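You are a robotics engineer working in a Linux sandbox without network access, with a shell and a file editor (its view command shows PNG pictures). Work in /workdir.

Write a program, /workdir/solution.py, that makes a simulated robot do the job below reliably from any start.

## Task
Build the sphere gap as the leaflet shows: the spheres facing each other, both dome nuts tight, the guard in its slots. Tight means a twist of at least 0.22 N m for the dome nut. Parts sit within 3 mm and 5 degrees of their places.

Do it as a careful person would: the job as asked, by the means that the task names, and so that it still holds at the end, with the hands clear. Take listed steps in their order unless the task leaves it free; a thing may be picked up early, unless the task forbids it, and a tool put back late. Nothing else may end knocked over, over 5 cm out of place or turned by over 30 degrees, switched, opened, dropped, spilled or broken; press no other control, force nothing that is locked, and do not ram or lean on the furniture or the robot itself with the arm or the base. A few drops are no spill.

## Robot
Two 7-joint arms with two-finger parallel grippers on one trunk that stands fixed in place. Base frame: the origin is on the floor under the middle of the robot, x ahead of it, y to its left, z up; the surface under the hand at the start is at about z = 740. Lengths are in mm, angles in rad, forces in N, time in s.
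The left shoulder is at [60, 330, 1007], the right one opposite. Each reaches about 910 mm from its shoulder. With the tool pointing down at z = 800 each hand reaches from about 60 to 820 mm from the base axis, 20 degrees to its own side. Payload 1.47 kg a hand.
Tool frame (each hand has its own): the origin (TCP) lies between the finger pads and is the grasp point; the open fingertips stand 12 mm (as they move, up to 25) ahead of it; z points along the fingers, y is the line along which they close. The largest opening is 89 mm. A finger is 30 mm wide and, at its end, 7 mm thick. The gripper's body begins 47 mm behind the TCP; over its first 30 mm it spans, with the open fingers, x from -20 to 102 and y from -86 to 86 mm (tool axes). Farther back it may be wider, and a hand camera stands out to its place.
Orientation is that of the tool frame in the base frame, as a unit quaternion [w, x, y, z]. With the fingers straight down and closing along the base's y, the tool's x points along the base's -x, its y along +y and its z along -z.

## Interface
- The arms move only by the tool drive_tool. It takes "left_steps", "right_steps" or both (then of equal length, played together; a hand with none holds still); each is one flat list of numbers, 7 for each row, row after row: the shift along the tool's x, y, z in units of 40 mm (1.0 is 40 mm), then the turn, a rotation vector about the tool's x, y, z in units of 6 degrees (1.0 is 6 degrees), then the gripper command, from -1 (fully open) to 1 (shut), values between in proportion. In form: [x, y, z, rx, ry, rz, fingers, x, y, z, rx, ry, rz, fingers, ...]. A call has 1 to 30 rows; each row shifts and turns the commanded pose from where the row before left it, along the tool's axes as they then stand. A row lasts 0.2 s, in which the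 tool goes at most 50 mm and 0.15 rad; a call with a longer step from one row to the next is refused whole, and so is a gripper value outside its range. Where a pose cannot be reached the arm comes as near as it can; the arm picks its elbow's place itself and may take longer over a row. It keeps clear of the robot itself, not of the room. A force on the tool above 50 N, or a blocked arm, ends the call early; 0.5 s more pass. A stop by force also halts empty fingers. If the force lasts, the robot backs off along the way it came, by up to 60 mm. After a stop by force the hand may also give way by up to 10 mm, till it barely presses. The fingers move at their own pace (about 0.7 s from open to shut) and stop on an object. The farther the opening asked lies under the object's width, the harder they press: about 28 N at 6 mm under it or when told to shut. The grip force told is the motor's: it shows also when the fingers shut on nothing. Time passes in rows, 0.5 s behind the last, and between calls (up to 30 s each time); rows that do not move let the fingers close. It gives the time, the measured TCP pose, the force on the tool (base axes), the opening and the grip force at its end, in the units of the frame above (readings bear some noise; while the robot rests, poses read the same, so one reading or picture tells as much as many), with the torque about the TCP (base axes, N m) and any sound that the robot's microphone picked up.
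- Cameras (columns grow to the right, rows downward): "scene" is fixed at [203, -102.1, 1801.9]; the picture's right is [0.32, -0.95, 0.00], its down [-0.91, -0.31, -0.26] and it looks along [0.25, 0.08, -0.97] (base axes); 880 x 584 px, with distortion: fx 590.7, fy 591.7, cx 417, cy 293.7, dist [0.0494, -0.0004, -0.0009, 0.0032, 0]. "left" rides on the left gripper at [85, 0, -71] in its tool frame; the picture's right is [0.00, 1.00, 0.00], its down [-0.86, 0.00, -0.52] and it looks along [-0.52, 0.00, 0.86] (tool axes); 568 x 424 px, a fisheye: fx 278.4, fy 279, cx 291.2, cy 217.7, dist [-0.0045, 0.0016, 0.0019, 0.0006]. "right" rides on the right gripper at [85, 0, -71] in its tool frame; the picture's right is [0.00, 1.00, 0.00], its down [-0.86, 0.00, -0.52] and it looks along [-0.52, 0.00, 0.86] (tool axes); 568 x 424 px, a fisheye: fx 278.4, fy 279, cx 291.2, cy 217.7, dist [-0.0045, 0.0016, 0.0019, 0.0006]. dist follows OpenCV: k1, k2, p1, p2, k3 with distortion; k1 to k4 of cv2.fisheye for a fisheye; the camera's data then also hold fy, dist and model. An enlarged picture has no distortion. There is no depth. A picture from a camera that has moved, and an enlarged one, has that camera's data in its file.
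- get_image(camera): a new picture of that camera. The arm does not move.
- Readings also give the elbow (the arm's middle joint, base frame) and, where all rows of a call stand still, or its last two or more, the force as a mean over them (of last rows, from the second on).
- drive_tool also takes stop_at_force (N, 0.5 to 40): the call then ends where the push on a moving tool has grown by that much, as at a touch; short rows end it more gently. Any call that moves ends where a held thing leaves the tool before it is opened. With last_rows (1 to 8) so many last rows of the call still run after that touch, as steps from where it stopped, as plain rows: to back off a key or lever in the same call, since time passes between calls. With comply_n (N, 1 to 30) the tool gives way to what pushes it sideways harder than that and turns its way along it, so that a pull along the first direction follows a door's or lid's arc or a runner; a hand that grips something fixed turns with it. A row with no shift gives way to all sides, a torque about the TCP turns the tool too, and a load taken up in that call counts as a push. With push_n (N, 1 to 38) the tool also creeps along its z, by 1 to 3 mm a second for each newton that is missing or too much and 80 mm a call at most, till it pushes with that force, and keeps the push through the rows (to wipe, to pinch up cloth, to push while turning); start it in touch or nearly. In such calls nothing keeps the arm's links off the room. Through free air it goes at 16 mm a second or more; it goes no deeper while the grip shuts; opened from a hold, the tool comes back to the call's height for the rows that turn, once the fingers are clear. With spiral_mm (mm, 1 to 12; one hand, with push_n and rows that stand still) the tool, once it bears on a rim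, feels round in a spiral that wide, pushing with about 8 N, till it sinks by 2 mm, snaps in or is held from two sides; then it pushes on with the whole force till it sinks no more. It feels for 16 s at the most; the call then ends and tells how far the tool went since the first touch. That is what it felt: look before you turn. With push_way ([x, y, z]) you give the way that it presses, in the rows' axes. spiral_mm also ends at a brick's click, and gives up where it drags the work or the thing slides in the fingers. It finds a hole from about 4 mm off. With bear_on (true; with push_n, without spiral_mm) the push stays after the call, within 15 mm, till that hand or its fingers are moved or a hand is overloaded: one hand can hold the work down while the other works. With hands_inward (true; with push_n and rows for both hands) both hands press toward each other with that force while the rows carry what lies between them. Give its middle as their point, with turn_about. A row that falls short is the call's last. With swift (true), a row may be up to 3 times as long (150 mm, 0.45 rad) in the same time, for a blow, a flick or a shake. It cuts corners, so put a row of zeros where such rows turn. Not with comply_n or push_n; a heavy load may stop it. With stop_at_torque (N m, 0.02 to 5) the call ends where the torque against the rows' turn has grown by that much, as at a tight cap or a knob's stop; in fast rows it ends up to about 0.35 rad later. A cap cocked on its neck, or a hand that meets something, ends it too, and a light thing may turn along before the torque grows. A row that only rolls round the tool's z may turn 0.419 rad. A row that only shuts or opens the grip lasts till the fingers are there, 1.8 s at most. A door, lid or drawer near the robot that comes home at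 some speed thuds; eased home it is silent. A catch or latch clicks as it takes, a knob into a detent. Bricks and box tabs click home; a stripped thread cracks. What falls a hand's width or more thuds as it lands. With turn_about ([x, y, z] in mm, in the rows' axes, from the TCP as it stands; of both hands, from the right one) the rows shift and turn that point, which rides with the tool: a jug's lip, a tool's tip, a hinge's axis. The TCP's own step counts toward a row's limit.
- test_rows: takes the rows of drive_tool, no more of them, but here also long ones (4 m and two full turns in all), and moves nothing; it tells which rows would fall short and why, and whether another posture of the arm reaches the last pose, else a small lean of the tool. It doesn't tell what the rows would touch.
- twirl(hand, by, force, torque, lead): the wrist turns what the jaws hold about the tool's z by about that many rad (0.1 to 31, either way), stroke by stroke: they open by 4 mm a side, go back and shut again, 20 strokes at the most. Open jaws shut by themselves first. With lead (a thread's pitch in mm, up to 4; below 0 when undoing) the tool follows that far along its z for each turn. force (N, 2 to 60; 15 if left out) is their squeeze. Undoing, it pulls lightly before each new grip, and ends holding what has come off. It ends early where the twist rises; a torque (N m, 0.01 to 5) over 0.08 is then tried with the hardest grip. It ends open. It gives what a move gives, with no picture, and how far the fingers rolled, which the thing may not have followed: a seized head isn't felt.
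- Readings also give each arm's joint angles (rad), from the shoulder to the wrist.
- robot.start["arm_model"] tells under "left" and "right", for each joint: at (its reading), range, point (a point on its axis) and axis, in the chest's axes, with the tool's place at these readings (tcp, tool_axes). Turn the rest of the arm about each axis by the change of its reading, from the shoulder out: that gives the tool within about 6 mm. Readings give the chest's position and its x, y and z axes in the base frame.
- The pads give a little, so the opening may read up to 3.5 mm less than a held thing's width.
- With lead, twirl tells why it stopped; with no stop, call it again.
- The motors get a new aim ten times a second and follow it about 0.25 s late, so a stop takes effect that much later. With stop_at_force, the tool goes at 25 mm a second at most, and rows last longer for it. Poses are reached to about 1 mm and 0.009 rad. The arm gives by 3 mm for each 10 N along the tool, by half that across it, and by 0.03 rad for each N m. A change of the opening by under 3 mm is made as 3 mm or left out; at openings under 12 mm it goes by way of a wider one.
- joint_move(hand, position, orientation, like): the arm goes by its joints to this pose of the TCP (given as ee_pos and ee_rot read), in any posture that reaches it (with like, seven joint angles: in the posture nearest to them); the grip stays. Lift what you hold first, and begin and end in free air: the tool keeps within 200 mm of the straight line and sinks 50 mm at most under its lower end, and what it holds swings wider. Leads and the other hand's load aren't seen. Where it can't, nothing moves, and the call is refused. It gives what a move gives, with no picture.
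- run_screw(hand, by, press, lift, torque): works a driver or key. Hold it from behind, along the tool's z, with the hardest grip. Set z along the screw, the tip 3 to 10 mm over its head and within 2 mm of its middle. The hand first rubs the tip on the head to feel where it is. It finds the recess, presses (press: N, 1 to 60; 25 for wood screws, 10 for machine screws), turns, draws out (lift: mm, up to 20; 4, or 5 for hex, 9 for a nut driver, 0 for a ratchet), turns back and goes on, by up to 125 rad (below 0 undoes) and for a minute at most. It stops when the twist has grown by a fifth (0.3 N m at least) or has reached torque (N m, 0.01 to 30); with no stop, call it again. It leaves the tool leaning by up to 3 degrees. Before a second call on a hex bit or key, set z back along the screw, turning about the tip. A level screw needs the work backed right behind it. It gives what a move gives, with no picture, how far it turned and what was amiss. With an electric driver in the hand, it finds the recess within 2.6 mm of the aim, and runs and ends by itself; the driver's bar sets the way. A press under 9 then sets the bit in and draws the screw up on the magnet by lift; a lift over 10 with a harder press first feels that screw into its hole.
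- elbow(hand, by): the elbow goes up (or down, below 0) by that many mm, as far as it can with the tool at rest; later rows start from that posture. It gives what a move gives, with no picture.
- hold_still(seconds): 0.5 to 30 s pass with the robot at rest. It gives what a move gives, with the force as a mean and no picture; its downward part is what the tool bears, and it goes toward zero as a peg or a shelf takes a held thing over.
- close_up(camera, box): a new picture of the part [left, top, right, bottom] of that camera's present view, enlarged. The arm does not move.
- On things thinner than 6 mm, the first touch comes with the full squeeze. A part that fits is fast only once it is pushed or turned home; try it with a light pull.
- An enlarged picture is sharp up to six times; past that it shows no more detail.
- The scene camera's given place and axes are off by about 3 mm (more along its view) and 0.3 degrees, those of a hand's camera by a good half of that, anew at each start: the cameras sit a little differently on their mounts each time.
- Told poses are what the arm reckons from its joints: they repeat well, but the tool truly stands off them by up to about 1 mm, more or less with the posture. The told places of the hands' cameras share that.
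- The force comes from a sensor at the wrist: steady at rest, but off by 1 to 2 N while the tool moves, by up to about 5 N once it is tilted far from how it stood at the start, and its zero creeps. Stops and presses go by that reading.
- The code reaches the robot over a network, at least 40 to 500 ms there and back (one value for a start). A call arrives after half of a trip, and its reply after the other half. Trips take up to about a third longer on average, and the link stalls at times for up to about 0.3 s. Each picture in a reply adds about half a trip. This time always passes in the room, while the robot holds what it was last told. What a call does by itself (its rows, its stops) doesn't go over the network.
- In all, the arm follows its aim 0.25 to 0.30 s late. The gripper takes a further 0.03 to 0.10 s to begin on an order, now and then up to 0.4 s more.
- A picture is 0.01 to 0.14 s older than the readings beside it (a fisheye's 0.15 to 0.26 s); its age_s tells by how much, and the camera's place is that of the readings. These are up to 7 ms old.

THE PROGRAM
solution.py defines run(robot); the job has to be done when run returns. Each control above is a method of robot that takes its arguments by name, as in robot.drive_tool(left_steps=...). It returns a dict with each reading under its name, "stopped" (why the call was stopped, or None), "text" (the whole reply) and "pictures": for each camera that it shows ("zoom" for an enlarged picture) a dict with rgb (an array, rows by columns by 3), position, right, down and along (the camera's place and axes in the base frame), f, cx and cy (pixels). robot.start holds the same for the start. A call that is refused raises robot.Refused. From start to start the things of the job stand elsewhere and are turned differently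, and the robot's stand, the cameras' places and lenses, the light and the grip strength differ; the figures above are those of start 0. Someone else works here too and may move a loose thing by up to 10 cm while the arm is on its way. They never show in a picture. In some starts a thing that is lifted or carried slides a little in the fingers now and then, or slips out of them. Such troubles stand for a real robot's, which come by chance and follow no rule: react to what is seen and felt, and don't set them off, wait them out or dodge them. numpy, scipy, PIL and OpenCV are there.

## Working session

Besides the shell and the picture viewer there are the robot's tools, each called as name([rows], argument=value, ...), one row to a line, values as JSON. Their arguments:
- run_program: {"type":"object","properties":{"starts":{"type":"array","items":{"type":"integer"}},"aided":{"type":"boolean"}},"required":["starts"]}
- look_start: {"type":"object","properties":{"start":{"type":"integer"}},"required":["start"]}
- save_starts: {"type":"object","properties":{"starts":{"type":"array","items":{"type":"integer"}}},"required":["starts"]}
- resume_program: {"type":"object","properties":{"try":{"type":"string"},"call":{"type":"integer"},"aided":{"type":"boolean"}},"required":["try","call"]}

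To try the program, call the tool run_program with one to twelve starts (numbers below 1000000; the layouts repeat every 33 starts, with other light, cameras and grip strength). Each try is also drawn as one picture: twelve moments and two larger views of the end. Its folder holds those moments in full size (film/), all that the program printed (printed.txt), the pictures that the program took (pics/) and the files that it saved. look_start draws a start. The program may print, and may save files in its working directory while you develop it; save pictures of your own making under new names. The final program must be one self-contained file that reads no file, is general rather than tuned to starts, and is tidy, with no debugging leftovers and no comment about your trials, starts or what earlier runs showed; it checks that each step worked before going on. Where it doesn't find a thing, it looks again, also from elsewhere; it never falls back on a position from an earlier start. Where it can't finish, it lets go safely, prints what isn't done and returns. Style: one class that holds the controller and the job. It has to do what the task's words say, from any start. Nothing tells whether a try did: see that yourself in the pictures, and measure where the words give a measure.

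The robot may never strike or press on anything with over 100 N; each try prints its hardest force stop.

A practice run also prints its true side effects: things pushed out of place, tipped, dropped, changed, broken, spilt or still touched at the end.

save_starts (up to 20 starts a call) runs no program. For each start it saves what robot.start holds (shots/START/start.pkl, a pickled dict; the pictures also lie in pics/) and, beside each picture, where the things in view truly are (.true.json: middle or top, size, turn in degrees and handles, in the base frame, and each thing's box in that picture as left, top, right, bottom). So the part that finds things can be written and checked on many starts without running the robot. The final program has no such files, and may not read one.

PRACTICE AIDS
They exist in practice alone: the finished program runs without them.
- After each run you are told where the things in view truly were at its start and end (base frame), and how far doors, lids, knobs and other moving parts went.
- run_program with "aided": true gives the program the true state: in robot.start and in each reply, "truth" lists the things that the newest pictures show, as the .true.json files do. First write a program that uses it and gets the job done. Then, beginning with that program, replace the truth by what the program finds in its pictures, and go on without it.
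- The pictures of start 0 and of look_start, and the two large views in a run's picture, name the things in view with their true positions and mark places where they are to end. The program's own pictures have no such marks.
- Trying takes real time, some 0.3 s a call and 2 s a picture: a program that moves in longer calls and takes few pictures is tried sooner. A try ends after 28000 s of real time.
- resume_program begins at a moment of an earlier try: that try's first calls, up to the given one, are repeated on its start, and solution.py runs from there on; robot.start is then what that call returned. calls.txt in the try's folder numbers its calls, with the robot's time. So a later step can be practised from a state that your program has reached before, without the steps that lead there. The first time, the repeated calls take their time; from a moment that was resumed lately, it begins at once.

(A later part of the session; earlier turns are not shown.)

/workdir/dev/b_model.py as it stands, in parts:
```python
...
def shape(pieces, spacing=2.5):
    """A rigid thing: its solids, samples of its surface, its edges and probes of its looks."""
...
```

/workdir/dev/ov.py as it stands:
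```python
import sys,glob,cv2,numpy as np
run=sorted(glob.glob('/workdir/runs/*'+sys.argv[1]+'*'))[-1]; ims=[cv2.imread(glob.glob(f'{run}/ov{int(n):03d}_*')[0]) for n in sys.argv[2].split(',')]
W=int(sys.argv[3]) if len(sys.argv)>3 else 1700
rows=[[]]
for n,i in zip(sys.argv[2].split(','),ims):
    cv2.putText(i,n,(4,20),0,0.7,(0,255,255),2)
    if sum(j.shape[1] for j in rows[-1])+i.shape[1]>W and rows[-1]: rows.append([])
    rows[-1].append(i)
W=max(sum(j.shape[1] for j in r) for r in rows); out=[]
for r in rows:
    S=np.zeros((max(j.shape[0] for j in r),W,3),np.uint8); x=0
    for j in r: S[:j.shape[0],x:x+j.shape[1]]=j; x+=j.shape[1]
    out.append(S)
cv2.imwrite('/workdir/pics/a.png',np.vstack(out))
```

```bash
cd /workdir; python3 dev/sm.py 020
```

```text
020_start108 S pR pL(58/45) 
  <57 105 TROUBLE in pick the left hand fell short of its goal ov007 d[-0. 0.3 0.1] r[ 0.2 -0.2 0.2] met 0.64 n2>
   S *pR(57/45) slid4@91 pRw52 slid7@123 eL eR(27/30) 
  <166 298 TROUBLE in confirm the electrode is not where it was ov023 d[ 0.2 0.1 -0. ] r[ 0. -0. 0.] met 0.01 n1>
   S eR(10/15) nR(15/15) T0.37 nR 
  <316 557 STOP drive_tool stopped in row 11 (right hand): the held thing left the tool; the commanded pose is now the measured one>
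   
  <316 557 TROUBLE in carry_to the right hand was stopped: stopped in row 11 (right hand): the held thing left the tool; the commanded pose is now the measured one ov037 d[->
   S *nR nR 
  <372 647 STOP drive_tool stopped in row 5 (right hand): the held thing left the tool; the commanded pose is now the measured one>
   
  <372 647 TROUBLE in carry_to the right hand was stopped: stopped in row 5 (right hand): the held thing left the tool; the commanded pose is now the measured one ov045 d[0.>
   S nR slid5@406 T0.34 gR END calls 512 sim 877 real 1287 | worst err (3.5, '412') least met (0.01, '166')
020_start117 S pL(25/30) slid6@40 pL eL eL nR T0.33 nR 
  <250 380 TROUBLE in confirm the nut is not where it was ov028 d[-0.1 -0.1 0.2] r[-0. 0. -0.] met 0.06 n1>
   S nR T0.30 gR END calls 396 sim 634 real 901 | worst err (3.0, '32') least met (0.06, '250')
020_start121 S *eL(19/4) *eLw10 pR *pLw38 
  <111 228 TROUBLE in confirm the post is not where it was ov016 d[-0.2 -1.1 0.1] r[0.1 0.6 0.6] met 0.27 n1>
   S *pLw38 
  <142 307 STOP drive_tool stopped in row 5 (left hand): the held thing left the tool; the commanded pose is now the measured one>
   
  <142 307 TROUBLE in carry_to the left hand was stopped: stopped in row 5 (left hand): the held thing left the tool; the commanded pose is now the measured one ov020 d[-0.3>
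   S 
  <162 344 TROUBLE in next_plan no post can be brought to its seat None d[ 0.2 -0.2 -0.4] r[-0. 0. 0.] met 0.63 n8>
   S 
  <180 391 TROUBLE in next_plan no post can be brought to its seat None d[ 0.2 -0.4 -0.1] r[-0. 0. 0.] met 0.65 n8>
   S 
  <198 441 TROUBLE in next_plan no post can be brought to its seat None d[-0.4 -0.8 -0.7] r[-0. 0. -0.] met 0.65 n8>
   S 
  <216 492 TROUBLE in next_plan no post can be brought to its seat None d[-0. 0. -0.3] r[-0. 0. 0.] met 0.64 n8>
   S 
  <234 542 TROUBLE in next_plan no post can be brought to its seat None d[-0.4 -0.3 -0.5] r[-0. 0. 0.] met 0.64 n8>
   S 
  <252 593 TROUBLE in next_plan no post can be brought to its seat None d[ 0.8 -0.3 -0.3] r[-0. 0. 0.] met 0.63 n8>
   S 
  <270 643 TROUBLE in next_plan no post can be brought to its seat None d[ 0.4 -0.3 -1. ] r[-0. 0. 0.] met 0.63 n8>
   S 
  <288 693 TROUBLE in next_plan no post can be brought to its seat None d[-0.7 -0. -1.6] r[-0. 0. -0.] met 0.66 n8>
   END calls 292 sim 718 real 1065 | worst err (5.4, '134') least met (0.27, '111')
020_start123 S *eLw10 slid6@39 x4 pL *pL(15/15)w38 
  <108 195 TROUBLE in next_plan no post can be brought to its seat ov015 d[-0.3 -0.9 -0.9] r[-0. -0.1 0.1] met 0.52 n1>
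   S *pR(45/45)w38 pR eL eL nR T0.34 *gR nR(15/15) S T0.32 gR END calls 494 sim 860 real 1251 | worst err (2.7, '380') least met (0.5, '329')
020_start130 S pL *pR(25/60)w38 
  <69 130 TROUBLE in sight_load the post is not to be made out in the fingers ov009 d[0.1 3.9 2.5] r[ 7.2 1.7 -0.4] met 0.18 n2>
   S pL eR eL nL T0.30 nR 
  <284 530 TROUBLE in confirm the nut is not where it was ov032 d[-0. -0. 0.] r[ 0. 0. -0.] met 0.01 n1>
   S nR T0.34 gR END calls 416 sim 787 real 1086 | worst err (2.0, '112') least met (0.01, '284')
020_start99 S *eLw10 pL *pLw38 *pL(29/60)w38 pR eL(17/15) eR nL T0.33 *nR nL T0.36 gR END calls 453 sim 862 real 1208 | worst err (1.8, '437') least met (0.48, '426')
```

```bash
cd /workdir; grep -v "roll" runs/020_start121/log.txt | sed -n '2,3p;24,52p' | cut -c1-520; python3 dev/ov.py 020_start121 15,16,18,19,20
```

```text
  25   32  127 survey base[488.7 -10.8 756.6] t0 y90 ; leaflet[712.9 -24.6 873.1] t30 y-87 ; holder[481.6 225.3 760. ] t0 y-94 ERR[-1.4 -0.7  0. ] tru; guard[ 551.1 -270.9  823.8] t0 y48 ERR[-0.9  0.1 -0.2] true; post[297.2 251.9 759.8] t89 y173 ERR[-1.8 -0.1  0.8] tru; post[580.7 -69.9 802. ] t0 y-161 ERR[-1.3 -0.9  0. ] tr; electrode[453.9  13.7 768.4] t101 y-167 ERR[-1.1 -0.3 -0.6] true ; electrode[489.4 178.5 760.6] t90 y-108 ERR[-1.6 -0.5 -0.4] true ; nut[ 396.2 -261.   751.9] t0 y90 ERR[-0.8 -1.  -0.1] tr; nu
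  25   32  148 PLAN PARK left electrode[453.9  13.7 768.4] t101 y-167 -> [329.4  13.4 756.2] cost 3.9 care 1.0 w24 open 44 depth 6 tilt 19/4 yaw -165/-100
 103  199  346  seated post#[489.2 -86.3 818.2] t0 y-90 ov014 d[ 0.2 -0.2 -0.1] r[-0.1  0.4 -0.1] met 0.65 n2 ERR[-0.8 -1.3  0.2] true t0 y89
 105  207  361 PLAN PARK left post[297.2 251.9 759.8] t89 y173 -> [ 358.  -172.   764.4] cost 6.7 care 1.0 w38 open 58 depth 9 tilt 1/0 yaw 173/80
 108  222  374  confirm 5.8 ov015 d[-0.   0.1 -0.7] r[-2.  -0.5  0.2] met 0.62 n3 fresh 0.30 ERR[-1.9  0.1  5.4] true t90 y83
 111  228  379 TROUBLE in confirm the post is not where it was ov016 d[-0.2 -1.1  0.1] r[0.1 0.6 0.6] met 0.27 n1
 131  261  451 survey base[488.7 -10.8 756.6] t0 y90 ; post#[489.2 -86.3 818.2] t0 y-90 ERR[-0.8 -1.3  0.2] tr; leaflet[712.8 -24.4 873.7] t29 y-87 ; holder[480.7 225.5 760. ] t0 y-94 ERR[-1.3 -0.5  0. ] tru; guard[ 551.3 -270.7  823.8] t0 y48 ERR[-0.7  0.3 -0.2] true; post[297.2 252.  760.3] t89 y173 ERR[-1.8  0.   1.3] tru; electrode[330.5   8.6 757.7] t85 y-100 ERR[-1.5 -0.4  0.7] true ; electrode[350.1 128.6 758.1] t84 y140 ERR[-0.9 -0.4  1.1] true; nut[ 396.6 -260.8  751.9] t0 y85 ERR[-0.4 -0.8 -0.1] tr; nut[ 
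 131  261  460 PLAN PARK left post[297.2 252.  760.3] t89 y173 -> [ 358.  -172.   764.5] cost 6.7 care 1.0 w38 open 58 depth 9 tilt 1/0 yaw 173/80
 134  294  473  confirm 5.4 ov018 d[ 0.  -0.4 -1.1] r[-1.7 -0.7  0.6] met 0.61 n3 fresh 0.29 ERR[-1.8 -0.4  5.4] true t90 y83
 137  299  479  confirm 1.0 ov019 d[-0.5  0.  -5.5] r[-1.1 -0.2  0.1] met 0.59 n3 fresh 0.29 ERR[-2.2 -0.3  5.3] true t90 y83
 141  305  483  pick True width 37.6 [0.3, -0.1, 0.3] inhand true [ 9.8 -0.1 20.4] est [ 7.5 -0.3 15.1]
 142  307  486 STOP drive_tool stopped in row 5 (left hand): the held thing left the tool; the commanded pose is now the measured one
 142  307  486 TROUBLE in carry_to the left hand was stopped: stopped in row 5 (left hand): the held thing left the tool; the commanded pose is now the measured one ov020 d[-0.3 -0.9  0.3] r[0.1 0.7 0.7] met 0.29 n1
 162  344  539 survey base[488.7 -10.8 756.6] t0 y90 ; post#[489.2 -86.3 818.2] t0 y-90 ERR[-0.8 -1.3  0.2] tr; leaflet[712.6 -24.5 873.8] t29 y-87 ; holder[480.7 225.5 760. ] t0 y-94 ERR[-1.3 -0.5  0. ] tru; guard[ 551.4 -270.9  823.8] t0 y48 ERR[-0.6  0.1 -0.2] true; electrode[330.4   8.7 757.4] t85 y-100 ERR[-1.6 -0.3  0.4] true ; electrode[350.2 128.6 758.4] t84 y140 ERR[-0.8 -0.4  1.4] true; nut[ 396.6 -260.9  751.9] t0 y95 ERR[-0.4 -0.9 -0.1] tr; nut[ 328.  -199.6  751.9] t0 y-5 ERR[-1.  -0.6 -0.1] tr
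 162  344  543 TROUBLE in next_plan no post can be brought to its seat None d[ 0.2 -0.2 -0.4] r[-0.  0.  0.] met 0.63 n8
 180  391  606 survey base[488.7 -10.8 756.6] t0 y90 ; post#[489.2 -86.3 818.2] t0 y-90 ERR[-0.8 -1.3  0.2] tr; leaflet[712.5 -24.3 873.8] t29 y-87 ; holder[480.7 225.6 760. ] t0 y-94 ERR[-1.3 -0.4  0. ] tru; guard[ 551.4 -270.8  823.8] t0 y48 ERR[-0.6  0.2 -0.2] true; electrode[330.5   9.  757. ] t85 y-100 ERR[-1.5 -0.   0. ] true ; electrode[350.  128.8 758.2] t84 y140 ERR[-1.  -0.2  1.2] true; nut[ 396.6 -260.7  751.9] t0 y95 ERR[-0.4 -0.7 -0.1] tr; nut[ 327.8 -199.4  751.9] t0 y-5 ERR[-1.2 -0.4 -0.1] tr
 180  391  611 TROUBLE in next_plan no post can be brought to its seat None d[ 0.2 -0.4 -0.1] r[-0.  0.  0.] met 0.65 n8
 198  441  679 survey base[488.7 -10.8 756.6] t0 y90 ; post#[489.2 -86.3 818.2] t0 y-90 ERR[-0.8 -1.3  0.2] tr; leaflet[712.6 -24.4 873.8] t29 y-87 ; holder[480.8 225.5 760. ] t0 y-94 ERR[-1.2 -0.5  0. ] tru; guard[ 551.4 -270.9  823.8] t0 y48 ERR[-0.6  0.1 -0.2] true; electrode[330.5   8.8 756.9] t85 y-100 ERR[-1.5 -0.2 -0.1] true ; electrode[349.9 128.9 757.8] t84 y140 ERR[-1.1 -0.1  0.8] true; nut[ 396.4 -260.8  751.9] t0 y110 ERR[-0.6 -0.8 -0.1] tr; nut[ 327.7 -199.5  751.9] t0 y-10 ERR[-1.3 -0.5 -0.1] tr
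 198  441  684 TROUBLE in next_plan no post can be brought to its seat None d[-0.4 -0.8 -0.7] r[-0.  0. -0.] met 0.65 n8
 216  492  750 survey base[488.7 -10.8 756.6] t0 y90 ; post#[489.2 -86.3 818.2] t0 y-90 ERR[-0.8 -1.3  0.2] tr; leaflet[712.5 -24.3 873.7] t29 y-87 ; holder[480.6 225.7 760. ] t0 y-94 ERR[-1.4 -0.3  0. ] tru; guard[ 551.4 -270.8  823.8] t0 y48 ERR[-0.6  0.2 -0.2] true; electrode[330.7   8.9 757.1] t85 y-100 ERR[-1.3 -0.1  0.1] true ; electrode[349.9 128.8 758.1] t84 y140 ERR[-1.1 -0.2  1.1] true; nut[ 396.7 -260.6  751.9] t0 y95 ERR[-0.3 -0.6 -0.1] tr; nut[ 327.8 -199.3  751.9] t0 y10 ERR[-1.2 -0.3 -0.1] tr
 216  492  755 TROUBLE in next_plan no post can be brought to its seat None d[-0.   0.  -0.3] r[-0.  0.  0.] met 0.64 n8
 234  542  820 survey base[488.7 -10.8 756.6] t0 y90 ; post#[489.2 -86.3 818.2] t0 y-90 ERR[-0.8 -1.3  0.2] tr; leaflet[712.3 -24.4 873.9] t29 y-87 ; holder[480.7 225.6 760. ] t0 y-94 ERR[-1.3 -0.4  0. ] tru; guard[ 551.3 -270.9  823.8] t0 y48 ERR[-0.7  0.1 -0.2] true; electrode[330.8   8.8 757.8] t85 y-100 ERR[-1.2 -0.2  0.8] true ; electrode[350.2 128.7 757.7] t85 y139 ERR[-0.8 -0.3  0.7] true; nut[ 396.6 -260.8  751.9] t0 y95 ERR[-0.4 -0.8 -0.1] tr; nut[ 327.6 -199.5  751.9] t0 y-5 ERR[-1.4 -0.5 -0.1] tr
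 234  542  825 TROUBLE in next_plan no post can be brought to its seat None d[-0.4 -0.3 -0.5] r[-0.  0.  0.] met 0.64 n8
 252  593  891 survey base[488.7 -10.8 756.6] t0 y90 ; post#[489.2 -86.3 818.2] t0 y-90 ERR[-0.8 -1.3  0.2] tr; leaflet[712.6 -24.3 873.9] t29 y-87 ; holder[480.8 225.6 760. ] t0 y-94 ERR[-1.2 -0.4  0. ] tru; guard[ 551.5 -270.7  823.8] t0 y48 ERR[-0.5  0.3 -0.2] true; electrode[330.7   8.9 757.1] t85 y-100 ERR[-1.3 -0.1  0.1] true ; electrode[350.2 128.8 758.1] t84 y139 ERR[-0.8 -0.2  1.1] true; nut[ 396.7 -260.7  751.9] t0 y110 ERR[-0.3 -0.7 -0.1] tr; nut[ 327.7 -199.4  751.9] t0 y10 ERR[-1.3 -0.4 -0.1] tr
 252  593  897 TROUBLE in next_plan no post can be brought to its seat None d[ 0.8 -0.3 -0.3] r[-0.  0.  0.] met 0.63 n8
 270  643  966 survey base[488.7 -10.8 756.6] t0 y90 ; post#[489.2 -86.3 818.2] t0 y-90 ERR[-0.8 -1.3  0.2] tr; leaflet[712.3 -24.6 873.8] t29 y-87 ; holder[480.7 225.4 760. ] t0 y-94 ERR[-1.3 -0.6  0. ] tru; guard[ 551.4 -270.8  823.8] t0 y48 ERR[-0.6  0.2 -0.2] true; electrode[330.5   8.9 757. ] t85 y-100 ERR[-1.5 -0.1  0. ] true ; electrode[349.9 128.9 758.4] t84 y140 ERR[-1.1 -0.1  1.4] true; nut[ 396.5 -260.7  751.9] t0 y90 ERR[-0.5 -0.7 -0.1] tr; nut[ 327.9 -199.4  751.9] t0 y-15 ERR[-1.1 -0.4 -0.1] tr
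 270  643  972 TROUBLE in next_plan no post can be brought to its seat None d[ 0.4 -0.3 -1. ] r[-0.  0.  0.] met 0.63 n8
 288  693 1041 survey base[488.7 -10.8 756.6] t0 y90 ; post#[489.2 -86.3 818.2] t0 y-90 ERR[-0.8 -1.3  0.2] tr; leaflet[713.2 -24.4 873.3] t30 y-87 ; holder[480.9 225.6 760. ] t0 y-94 ERR[-1.1 -0.4  0. ] tru; guard[ 551.4 -270.8  823.8] t0 y48 ERR[-0.6  0.2 -0.2] true; electrode[330.6   8.9 757.8] t85 y-100 ERR[-1.4 -0.1  0.8] true ; electrode[350.2 128.9 758.1] t84 y139 ERR[-0.8 -0.1  1.1] true; nut[ 327.9 -199.5  751.9] t0 y100 ERR[-1.1 -0.5 -0.1] tr; nut[ 396.5 -260.8  751.9] t0 y90 ERR[-0.5 -0.8 -0.1] tr
 288  693 1045 TROUBLE in next_plan no post can be brought to its seat None d[-0.7 -0.  -1.6] r[-0.  0. -0.] met 0.66 n8
 292  718 1065 END
```

View /workdir/pics/a.png

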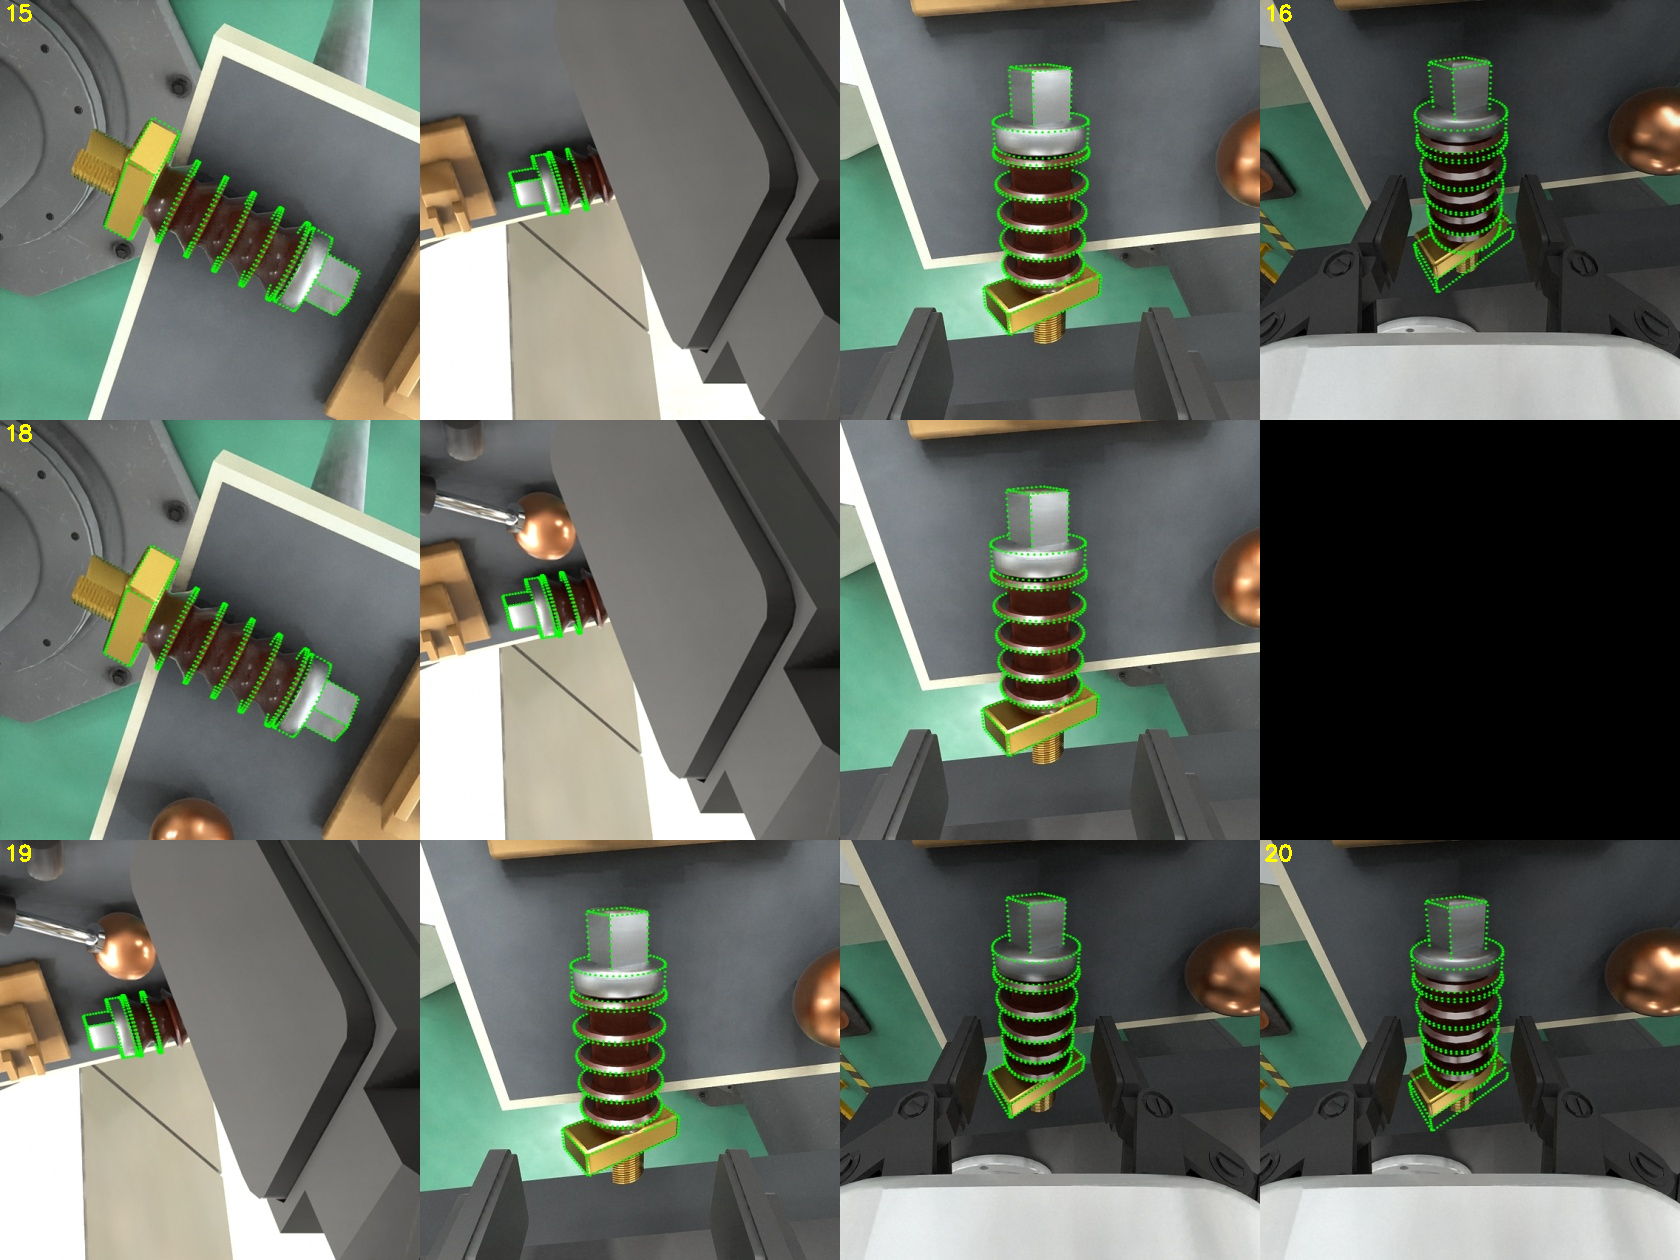

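```bash
cd /workdir; lg(){ grep -v " roll " runs/$1/log.txt | awk -v a=$2 -v b=$3 '$1>=a && $1<=b' | sed 's/; leaflet[^;]*;[^;]*;/;/; s/ ERR\[[^]]*\] tr[ue ]*;/;/g' | cut -c1-${4:-330}; }; lg 020_start108 50 200; echo; lg 020_start108 305 412
```

```text
  50   85  195  lower -0.1 [-0.2, 0.0, -1.8] stopped in row 19 
  54   88  202  seated post#[438.1 -35.1 818. ] t0 y-90 ov006 d[-0.   0.3  0.1] r[ 0.2 -0.2  0.2] met 0.64 n2 ERR[-1.9 -0.1 -0. ] true t0 y-91
  56   95  213 PLAN seat left post[258.3  -3.  775.2] t103 y-170 -> [438.4 115.2 756. ] cost 10.4 care 1.0 w24 open 44 depth 8 tilt 58/45 yaw -170/-90
  57  105  221 TROUBLE in pick the left hand fell short of its goal ov007 d[-0.   0.3  0.1] r[ 0.2 -0.2  0.2] met 0.64 n2
  77  131  293 survey base[438.2  40.2 756.6] t0 y90 ; post#[438.1 -35.1 818. ] t0 y-90; guard[ 314.  -103.7  823.8] t0 y-90; post[258.4  -3.  776.2] t102 y-170; electrode[366.3 259.2 775.6] t88 y-78; electrode[273.9  20.5 756.8] t87 y108; nut[ 451.1 -140.5  751.9] t0 y135; nut[ 449.  -209.8  751.9] t0 y150 ERR[-2.   0.2 -0.1] t
  77  131  304 PLAN PARK right post[258.4  -3.  776.2] t102 y-170 -> [ 277.3 -239.2  740. ] cost 12.5 care 1.0 w24 open 44 depth 8 tilt 57/45 yaw -170/-160
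  80  162  316  confirm 2.1 ov009 d[ 0.8 -0.9 -1. ] r[-0.6 -0.1 -0.6] met 0.53 n3 fresh 0.52 ERR[-1.8  0.   0.2] true t103 y9
  83  166  321  confirm 1.2 ov010 d[ 0.4 -0.   0.3] r[ 0.5 -0.6 -0.3] met 0.47 n3 fresh 0.55 ERR[-1.5 -0.   0.5] true t103 y9
  87  170  325  pick True width 24.0 [-1.6, 1.0, 2.2] inhand true [26.   0.2 46. ] est [25.6  0.  44.6]
  91  178  342  sight 4.2 ov011 d[-1.3 -1.2 -3.5] r[ 0.3  0.4 -0.2] met 0.66 n2 w 24.0 ERR[-1.4  0.1  0.6] true t1 y-160 inhand true [28.2  1.2 47.7] est [26.9  0.7 48.2]
  96  190  357  lower 1.2 [-1.4, 0.4, -0.4] stopped in row 9 (
 101  193  363  confirm 1.5 ov012 d[ 0.7  1.2 -0.1] r[0.1 0.  0.2] met 0.61 n3 fresh 0.53 ERR[-2.   0.7  0. ] true t0 y-160
 103  199  375 PLAN seat right post[ 278.  -237.3  802. ] t0 y20 -> [438.4 115.2 756. ] cost 2.6 care 1.0 w52 open 72 depth 9 tilt 0/0 yaw 110/180
 106  207  382  confirm 0.6 ov013 d[ 0.3 -0.2 -0.1] r[0.2 0.  0.4] met 0.62 n3 fresh 0.60 ERR[-1.7  0.5  0. ] true t0 y-160
 109  211  387  confirm 0.4 ov014 d[ 0.4 -0.1  0. ] r[-0.  -0.1 -0.1] met 0.57 n3 fresh 0.58 ERR[-1.4  0.4  0. ] true t0 y-160
 113  216  391  pick True width 52.0 [-0.3, 0.8, 0.7] inhand true [ 0.8 -1.  49.8] est [-0.   0.1 49.8]
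 117  223  405  sight 0.7 ov015 d[ 0.2 -0.4  0.1] r[0.2 0.2 0.3] met 0.56 n2 w 52.0 ERR[-1.1 -0.8  0.2] true t0 y-90 inhand true [ 1.2 -0.3 49.9] est [ 0.1  0.5 49.7]
 123  229  415  sight 6.6 ov016 d[ 0.6  0.3 -6.3] r[-0.2 -0.5 -0. ] met 0.63 n2 w 52.0 ERR[-2.   0.3  1. ] true t1 y-90 inhand true [ 2.8  0.4 57. ] est [ 0.8  0.1 56. ]
 127  237  424  lower 1.0 [0.5, 0.5, -1.4] stopped in row 18 
 131  240  430  seated post#[438.3 115.2 818.8] t0 y90 ov017 d[-0.4  0.1 -0.2] r[-0.   0.   0.2] met 0.63 n2 ERR[-1.7  0.2  0.8] true t0 y-90
 133  245  440 PLAN seat left electrode[366.3 259.2 775.6] t88 y-78 -> [438.3 115.2 867.8] cost 1.7 care 1.0 w24 open 44 depth 9 tilt 2/1 yaw -78/-90
 136  253  448  confirm 4.3 ov018 d[ 0.2 -1.1  1.8] r[ 1.9  0.6 -0.6] met 0.53 n9 fresh 0.65 ERR[-0.6 -0.9  0.4] true t0 y-79
 139  258  453  confirm 1.5 ov019 d[ 0.3 -1.2 -0.8] r[ 0.  -0.3 -0.1] met 0.66 n2 fresh 0.61 ERR[-0.3 -2.1 -0.4] true t0 y-79
 143  262  457  pick True width 23.6 [-0.1, -0.2, 0.5] inhand true [-53.4   0.6  16.2] est [-55.4  -0.1  16.6]
 147  267  466  sight 3.0 ov020 d[-1.9  2.2  0.5] r[-0.2 -0.  -0. ] met 0.67 n2 w 23.6 ERR[-1.7 -0.   0.9] true t1 y-90 inhand true [-53.2  -0.2  16.9] est [-53.2  -1.9  16.1]
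 153  271  473  sight 1.2 ov021 d[0.8 0.3 0.2] r[ 0.2 -0.  -0.2] met 0.71 n2 w 23.6 ERR[-0.9 -0.   0.1] true t0 y-90 inhand true [-52.9  -0.2  16. ] est [-52.9  -1.1  15.9]
 157  278  481  lower -0.2 [-0.9, -0.1, 0.9] stopped in row 19 
 161  281  486  seated electrode#[438.6 110.3 867.7] t90 y-91 ov022 d[-0.4 -0.7  0.2] r[-0.1  0.  -0.4] met 0.67 n2 ERR[-1.4  0.3  0.7] true t0 y-90
 163  284  495 PLAN seat right electrode[273.9  20.5 756.8] t87 y108 -> [438.3 -35.2 867. ] cost 8.3 care 1.0 w24 open 44 depth 4 tilt 27/30 yaw -71/-90
 166  298  506 TROUBLE in confirm the electrode is not where it was ov023 d[ 0.2  0.1 -0. ] r[ 0. -0.  0.] met 0.01 n1
 184  327  554 survey base[438.2  40.2 756.6] t0 y90 ; post#[438.1 -35.1 818. ] t0 y-90; post#[438.3 115.2 818.8] t0 y90; electrode#[438.6 110.3 867.7] t90 y-91; guard[ 314.  -103.7  823.8] t0 y-90; electrode[325.2  30.8 756.9] t85 y95; nut[ 451.2 -140.1  751.9] t0 y135; nut[ 449.2 -209.7  751.9] t0 y145 ERR[-1.8  0.3 -0.1] tr
 184  327  561 PLAN seat right electrode[325.2  30.8 756.9] t85 y95 -> [438.3 -35.2 867. ] cost 3.8 care 1.0 w24 open 44 depth 6 tilt 10/15 yaw -85/-90
 187  353  584  confirm 1.8 ov025 d[ 0.8 -1.1 -0.9] r[-0.4  0.3 -0.3] met 0.50 n9 fresh 0.55 ERR[-1.  -0.3 -0.5] true t57 y95
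 190  357  588  confirm 0.4 ov026 d[-0.1 -0.1 -0.8] r[-0.2 -0.3 -0.1] met 0.56 n2 fresh 0.60 ERR[-1.1 -0.4 -0.6] true t57 y95
 194  361  592  pick True width 23.6 [-0.5, -0.5, 1.9] inhand true [47.9  1.2  5.2] est [47.8  0.   5.9]
 198  365  601  sight 1.2 ov027 d[-0.3 -0.9  0.1] r[ 0.2 -0.  -0.4] met 0.74 n2 w 23.6 ERR[-1.7 -0.2  0.1] true t56 y90 inhand true [47.1  1.4  6. ] est [46.9 -0.3  6. ]

 308  546  840  confirm 0.5 ov035 d[ 0.3  0.3 -0.1] r[ 0.   0.  -0.2] met 0.60 n9 fresh 0.53 ERR[-1.5  0.6 -0.1] true t0 y56
 311  550  845  confirm 0.1 ov036 d[0.1 0.1 0. ] r[0. 0. 0.] met 0.55 n2 fresh 0.55 ERR[-1.5  0.7 -0.1] true t0 y56
 315  554  848  pick True width 34.0 [-0.2, 0.1, 1.0] inhand true [ 1.4  0.3 15.4] est [-0.3 -0.2 15.5]
 316  557  852 STOP drive_tool stopped in row 11 (right hand): the held thing left the tool; the commanded pose is now the measured one
 316  557  852 TROUBLE in carry_to the right hand was stopped: stopped in row 11 (right hand): the held thing left the tool; the commanded pose is now the measured one ov037 d[-0.5  0.7  0.1] r[ 0. -0. -0.] met 0.55 n1
 336  584  898 survey base[438.2  40.2 756.6] t0 y90 ; post#[438.1 -35.1 818. ] t0 y-90; post#[438.3 115.2 818.8] t0 y90; electrode#[438.6 110.3 867.7] t90 y-91; electrode#[437.9 -30.1 866.6] t90 y91; nut#[439.2 -35.  887.1] t0 y141; guard[ 314.1 -104.1  823.8] t0 y-90; nut[ 464.7 -238.3  751.9] t0 y145 ERR[-1.3  0.7 -0.1] tru
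 336  584  908 PLAN PARK right nut[ 464.7 -238.3  751.9] t0 y145 -> [ 457.3 -219.8  740. ] cost 2.0 care 1.0 w33 open 53 depth 4 tilt 0/0 yaw 150/150
 339  606  927  confirm 0.2 ov039 d[ 0.   0.1 -0.1] r[ 0.  -0.   0.1] met 0.61 n9 fresh 0.52 ERR[-1.3  0.9 -0.1] true t0 y-38
 342  610  932  confirm 0.3 ov040 d[ 0.3 -0.  -0. ] r[-0.  -0.  -0.1] met 0.66 n2 fresh 0.56 ERR[-1.   0.9 -0.1] true t0 y-38
 346  614  936  pick True width 33.6 [0.6, -0.1, 0.5] inhand true [ 1.2  0.2 19.5] est [-0.2 -0.1 19.6]
 350  616  944  sight 3.1 ov041 d[-2.5  1.4 -1.1] r[0. 0. 0.] met 0.65 n2 w 33.6 ERR[-2.9  1.9 -1.2] true t0 y-39 inhand true [ 0.4  0.1 19.5] est [-3.1 -0.  20.7]
 354  622  952  lower -1.1 [0.5, 0.3, 0.9] stopped in row 11 
 359  625  960  confirm 2.0 ov042 d[ 1.3 -1.3 -0.1] r[-0.   0.   0.3] met 0.66 n3 fresh 0.53 ERR[-2.   0.3 -0.1] true t0 y-39
 361  630  968 PLAN seat right nut[ 459.  -221.7  751.9] t0 y145 -> [438.3 115.2 876.8] cost 1.6 care 1.0 w33 open 53 depth 7 tilt 0/0 yaw 60/76
 364  637  976  confirm 0.3 ov043 d[ 0.2 -0.2 -0. ] r[ 0.   0.  -0.2] met 0.72 n3 fresh 0.53 ERR[-1.8  0.1 -0.1] true t0 y-39
 367  641  980  confirm 0.1 ov044 d[0.  0.1 0. ] r[ 0.  -0.   0.2] met 0.60 n3 fresh 0.54 ERR[-1.8  0.2 -0.1] true t0 y-39
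 371  645  984  pick True width 33.6 [-0.8, -0.1, 4.7] inhand true [-0.6 -1.7 16.2] est [ 0.1 -0.1 16.3]
 372  647  987 STOP drive_tool stopped in row 5 (right hand): the held thing left the tool; the commanded pose is now the measured one
 372  647  987 TROUBLE in carry_to the right hand was stopped: stopped in row 5 (right hand): the held thing left the tool; the commanded pose is now the measured one ov045 d[0.2 0.7 0.1] r[-0.  0.  0.] met 0.54 n1
 392  674 1034 survey base[438.2  40.2 756.6] t0 y90 ; post#[438.1 -35.1 818. ] t0 y-90; post#[438.3 115.2 818.8] t0 y90; electrode#[438.6 110.3 867.7] t90 y-91; electrode#[437.9 -30.1 866.6] t90 y91; nut#[439.2 -35.  887.1] t0 y141; guard[ 313.1 -102.8  823.8] t0 y-90; nut[ 460.6 -231.3  751.9] t0 y-175 ERR[-0.4  1.7 -0.1] tru
 392  674 1036 PLAN seat right nut[ 460.6 -231.3  751.9] t0 y-175 -> [438.3 115.2 876.8] cost 1.5 care 1.0 w33 open 53 depth 7 tilt 0/0 yaw -90/-89
 395  692 1053  confirm 1.7 ov047 d[-1.3  1.  -0.1] r[0.  0.  0.3] met 0.53 n9 fresh 0.53 ERR[-1.7  2.7 -0.1] true t0 y-34
 398  696 1058  confirm 0.3 ov048 d[ 0.3  0.1 -0. ] r[-0.   0.   0.3] met 0.49 n2 fresh 0.53 ERR[-1.5  2.8 -0.1] true t0 y-34
 402  700 1062  pick True width 33.1 [0.4, 0.2, 1.1] inhand true [-2.9  0.1 15.7] est [-0.2 -0.4 15.8]
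 406  707 1076  sight 5.1 ov049 d[-0.2 -3.4 -3.6] r[-0.3 -0.   0. ] met 0.56 n2 w 33.1 ERR[-1.3 -1.3 -1.6] true t0 y-34 inhand true [-2.3  0.7 17.9] est [-3.6 -0.5 19.5]
 412  711 1085  sight 2.7 ov050 d[ 0.1 -0.  -2.6] r[-0.1 -0.  -0. ] met 0.47 n2 w 33.1 ERR[-1.  -2.7 -3.5] true t1 y-35 inhand true [-0.8  0.6 18.6] est [-3.6 -0.4 22.1]
```

```bash
cd /workdir; lg(){ grep -v " roll " runs/$1/log.txt | awk -v a=$2 -v b=$3 '$1>=a && $1<=b' | sed 's/; leaflet[^;]*;[^;]*;/;/; s/ ERR\[[^]]*\] tr[ue ]*;/;/g' | cut -c1-${4:-330}; }; lg 020_start130 55 100; echo;  lg 020_start130 281 305; echo; lg 020_start117 246 272; echo; lg 020_start123 80 160; echo; lg 020_start123 360 405
```

```text
  55  102  204 PLAN PARK right post[363.4  13.7 762.8] t85 y-52 -> [329.3  19.9 740. ] cost 11.8 care 1.0 w38 open 58 depth 9 tilt 25/60 yaw 127/117
  58  113  216  confirm 1.4 ov007 d[ 0.  -0.5  0.2] r[-0.9 -0.  -0.5] met 0.56 n3 fresh 0.60 ERR[ 0.5  0.2 -0. ] true t84 y-53
  61  118  222  confirm 1.2 ov008 d[ 0.4 -0.2  0.2] r[-1.   1.  -0.8] met 0.62 n3 fresh 0.69 ERR[ 0.8 -0.1  0.2] true t84 y-53
  65  124  227  pick True width 37.9 [-0.5, 0.0, 0.8] inhand true [-7.3  0.5 19.5] est [-6.8 -0.1 19.1]
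  69  130  240 TROUBLE in sight_load the post is not to be made out in the fingers ov009 d[0.1 3.9 2.5] r[ 7.2  1.7 -0.4] met 0.18 n2
  92  176  311 survey base[489.1 -60.5 756.6] t0 y90 ; post#[489.1  14.2 818.4] t0 y-91; guard[ 533.8 -277.6  823.8] t0 y-55; post[328.5  19.4 802. ] t0 y-59; electrode[ 345.6 -134.3  756.8] t86 y14; electrode[394.8 143.1 775.6] t88 y-84; nut[384.8 -49.9 751.9] t0 y-125; nut[ 379.1 -279.4  751.9] t0 y-5 ERR[-0.9 -0.4 -0.1] t
  92  176  315 PLAN seat left post[328.5  19.4 802. ] t0 y-59 -> [ 488.9 -135.5  756. ] cost 0.6 care 1.0 w24 open 44 depth 8 tilt 0/0 yaw 121/90
  95  200  334  confirm 0.7 ov011 d[-0.6  0.2  0.1] r[-0.2 -0.1 -0.1] met 0.52 n9 fresh 0.60 ERR[-1.1  0.6  0. ] true t0 y-59
  98  205  339  confirm 0.1 ov012 d[-0.1  0.   0.1] r[-0.3 -0.1  0. ] met 0.63 n2 fresh 0.60 ERR[-1.1  0.6  0. ] true t0 y-59

 281  526  747  confirm 1.1 ov031 d[ 0.9  0.1 -0. ] r[-0.  -0.   0.7] met 0.61 n9 fresh 0.51 ERR[-0.1 -0.3 -0.1] true t0 y9
 284  530  752 TROUBLE in confirm the nut is not where it was ov032 d[-0. -0.  0.] r[ 0.  0. -0.] met 0.01 n1
 302  566  803 survey base[489.1 -60.5 756.6] t0 y90 ; post#[489.1  14.2 818.4] t0 y-91; post#[ 489.3 -135.2  817.4] t0 y-90; electrode#[ 489.4 -130.7  866.3] t90 y90; electrode#[489.6  10.2 867.1] t90 y-91; nut#[489.1  14.9 889.2] t0 y-132; guard[ 534.2 -277.5  823.8] t0 y-55; nut[ 343.7 -326.   751.9] t0 y-0 ERR[-1.3  0.  -0.1
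 302  566  805 PLAN seat right nut[ 343.7 -326.   751.9] t0 y-0 -> [ 489.3 -135.2  875.4] cost 1.3 care 1.0 w33 open 53 depth 7 tilt 0/0 yaw 135/104
 305  582  818  confirm 0.6 ov034 d[ 0.5 -0.1 -0.1] r[-0.   0.  -0.3] met 0.63 n9 fresh 0.53 ERR[-0.9 -0.  -0.1] true t0 y11

 247  376  560  confirm 0.8 ov027 d[ 0.2  0.8 -0.1] r[-0.  0.  0.] met 0.52 n9 fresh 0.48 ERR[ 0.8  0.1 -0.1] true t0 y-134
 250  380  566 TROUBLE in confirm the nut is not where it was ov028 d[-0.1 -0.1  0.2] r[-0.  0. -0.] met 0.06 n1
 269  418  620 survey base[490.1 -59.8 756.6] t0 y90 ; post#[ 490.3 -135.   819.1] t0 y-89; post#[490.   15.5 818.1] t0 y91; electrode#[ 490.1 -130.8  867.4] t90 y91; electrode#[490.5  10.5 867.1] t90 y-89; nut#[ 490.6 -134.9  889.5] t0 y-1; guard[ 487.  -287.2  823.8] t0 y-47; nut[ 365.7 -368.5  751.9] t0 y25 ERR[ 0.7 -1.5 -0.1
 269  418  622 PLAN seat right nut[ 365.7 -368.5  751.9] t0 y25 -> [490.2  15.3 876.1] cost 2.0 care 1.0 w33 open 53 depth 7 tilt 0/0 yaw -60/-62
 272  438  639  confirm 1.4 ov030 d[ 0.9  0.9 -0.1] r[-0.   0.   0.5] met 0.56 n9 fresh 0.49 ERR[ 1.6 -0.5 -0.1] true t0 y-136

  80  139  256  seated post#[489.9  14.  818.2] t0 y-90 ov010 d[ 0.  -0.4 -0.3] r[-0.   0.   0.3] met 0.64 n2 ERR[-0.1 -1.   0.2] true t0 y-89
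  82  143  274 PLAN PARK left post[611.  215.4 759.7] t90 y11 -> [ 299.4 -234.9  759.5] cost 6.7 care 1.0 w38 open 58 depth 9 tilt 15/15 yaw -169/-120
  85  158  287  confirm 2.6 ov011 d[ 1.4 -0.7 -0.8] r[-2.2 -1.  -0.1] met 0.57 n3 fresh 0.54 ERR[ 1.4 -1.4  0.1] true t90 y-79
  88  163  292  confirm 1.3 ov012 d[-0.8 -0.1 -1.4] r[-0.5  0.5  0.1] met 0.56 n3 fresh 0.62 ERR[ 0.6 -1.4 -0.2] true t90 y-79
  92  167  296  pick True width 37.6 [-0.4, -0.3, 0.2] inhand true [-7.6 -0.3 15.7] est [-7.1  0.3 15.8]
  96  175  309  sight 1.3 ov013 d[-0.3 -0.2 -0.3] r[ 0.1 -0.4 -0.8] met 0.62 n2 w 37.6 ERR[ 0.9 -0.2 -0.6] true t90 y-30 inhand true [-7.8 -0.9 15.7] est [-7.4  0.1 16.1]
 101  188  322  lower 0.2 [0.5, 0.0, -1.8] stopped in row 10 
 106  191  328  confirm 2.2 ov014 d[ 0.6  0.  -1.1] r[ 0.2 -1.5  0.5] met 0.59 n3 fresh 0.52 ERR[ 0.4 -0.1  0.1] true t90 y-29
 108  195  370 TROUBLE in next_plan no post can be brought to its seat ov015 d[-0.3 -0.9 -0.9] r[-0.  -0.1  0.1] met 0.52 n1
 129  257  457 survey base[490.2 -61.  756.6] t0 y90 ; post#[489.9  14.  818.2] t0 y-90; guard[ 537.6 -342.8  823.8] t0 y-68; post[ 331.4 -181.2  759.6] t90 y61; electrode[331.5 -24.9 757.1] t85 y100; electrode[376.8 188.4 764.6] t83 y-68; nut[ 501.3 -249.3  751.9] t0 y130; nut[ 425.9 -219.   751.9] t0 y105 ERR[-0.1  0.  -0.1] t
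 129  257  464 PLAN PARK right post[ 331.4 -181.2  759.6] t90 y61 -> [ 330.4 -181.2  740. ] cost 11.7 care 1.0 w38 open 58 depth 9 tilt 45/45 yaw 61/74
 132  284  475  confirm 1.8 ov017 d[ 0.2  0.8 -0.5] r[ 1.  -0.5 -0.1] met 0.61 n3 fresh 0.57 ERR[0.6 0.7 0.4] true t90 y-29
 135  288  480  confirm 1.6 ov018 d[-0.3 -0.1 -0.7] r[-0.6  0.7  0.5] met 0.57 n3 fresh 0.59 ERR[ 0.3  0.5 -0.1] true t90 y-29
 139  292  484  pick True width 37.6 [-0.7, -1.9, -0.5] inhand true [-3.7 -0.2 11. ] est [-3.8  0.6 11. ]
 143  297  493  sight 2.2 ov019 d[ 1.  -0.3 -1. ] r[ 1.2 -0.  -0.2] met 0.62 n2 w 37.6 ERR[0.4 0.2 0.5] true t1 y-2 inhand true [-2.5 -0.  12. ] est [-3.1 -0.4 11.8]
 147  304  500  lower 0.0 [-0.5, -0.8, 0.3] stopped in row 10 
 152  307  508  confirm 2.7 ov020 d[-0.4 -1.5  0.4] r[ 0.2 -0.1 -2.4] met 0.66 n3 fresh 0.60 ERR[-0.  -0.2  0. ] true t0 y-1
 154  311  515 PLAN seat right post[ 331.  -182.2  802. ] t0 y178 -> [ 490.3 -136.   756. ] cost 0.6 care 1.0 w24 open 44 depth 8 tilt 0/0 yaw 178/90
 157  320  524  confirm 1.1 ov021 d[-0.3 -0.4  0.4] r[ 0.1 -0.2  1.1] met 0.68 n3 fresh 0.60 ERR[-0.3 -0.6  0. ] true t0 y-1
 160  324  528  confirm 0.3 ov022 d[-0.1  0.2  0.3] r[ 0.1 -0.3  0.2] met 0.60 n3 fresh 0.58 ERR[-0.4 -0.4  0. ] true t0 y-1

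 362  646  965  pick True width 33.6 [-0.5, -0.9, 0.9] inhand true [ 0.7  0.4 19. ] est [ 0.4  0.6 19. ]
 366  652  978  sight 1.6 ov047 d[-1.4 -0.1  0.6] r[-0.2 -0.1  0. ] met 0.69 n2 w 33.6 ERR[ 0.2 -0.8  0.4] true t0 y107 inhand true [ 1.8 -0.4 19.2] est [ 1.2 -0.7 18.6]
 372  657  987  sight 0.5 ov048 d[ 0.5 -0.1 -0.1] r[-0.1 -0.  -0. ] met 0.67 n2 w 33.6 ERR[ 0.4 -0.4  0.6] true t1 y107 inhand true [ 1.2 -0.4 19.4] est [ 0.8 -0.3 18.6]
 376  662  994  lower 0.5 [-0.8, -1.0, 0.6] stopped in row 9 (
 380  665 1000  seated nut[490.5  11.3 886.6] t0 y118 ov049 d[ 1.  -3.1 -2.1] r[-0. -0. -0.] met 0.57 n2 ERR[ 0.5 -2.7 -1.4] true t0 y108
 400  695 1056  seated nut#[489.9  14.2 888.4] t0 y143 ov050 d[-0.1  0.9  1.6] r[ 0. -0. -0.] met 0.62 n2 ERR[-0.1  0.2  0.4] true t0 y108
 400  695 1056 survey base[490.2 -61.  756.6] t0 y90 ; post#[489.9  14.  818.2] t0 y-90; post#[ 490.1 -135.8  818.5] t0 y90; electrode#[ 489.7 -130.9  867.2] t90 y91; electrode#[490.    8.8 867. ] t90 y-90; nut#[ 489.7 -135.5  887.8] t0 y111; guard[ 388.7 -298.4  823.8] t0 y-59; nut#[489.9  14.2 888.4] t0 y143 ERR[-0.1  0.2  0.4
```

```bash
cd /workdir; sed -n 56,59p runs/020_start108/calls.txt | cut -c1-700; grep -rn "test_rows" dev/*.py | head; grep -h " sight" runs/020_start121/log.txt | cut -c1-60; python3 dev/ov.py 020_start130 8,9; cp pics/a.png pics/b.png; python3 dev/ov.py 020_start123 49,15; python3 -c "
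import cv2,numpy as np
a,b=cv2.imread('pics/a.png'),cv2.imread('pics/b.png'); W=max(a.shape[1],b.shape[1]); cv2.imwrite('pics/a.png',np.vstack([np.pad(i,((0,0),(0,W-i.shape[1]),(0,0))) for i in (b,a)]))"
```

```text
56 95.3 s drive_tool
57 105.1 s drive_tool
58 106.0 s drive_tool
59 109.5 s drive_tool
  39   82  188  sight 1.8 ov004 d[-1.2  0.3 -0.5] r[ 0.8 -0.
  64  133  262  sight 1.8 ov008 d[-0.7 -1.4  0.5] r[ 0.3  0.
  89  180  320  sight 1.3 ov012 d[-0.9  0.   0.2] r[-0.2 -0.
  95  186  329  sight 0.4 ov013 d[-0.1  0.1  0.2] r[ 0.1 -0.
```

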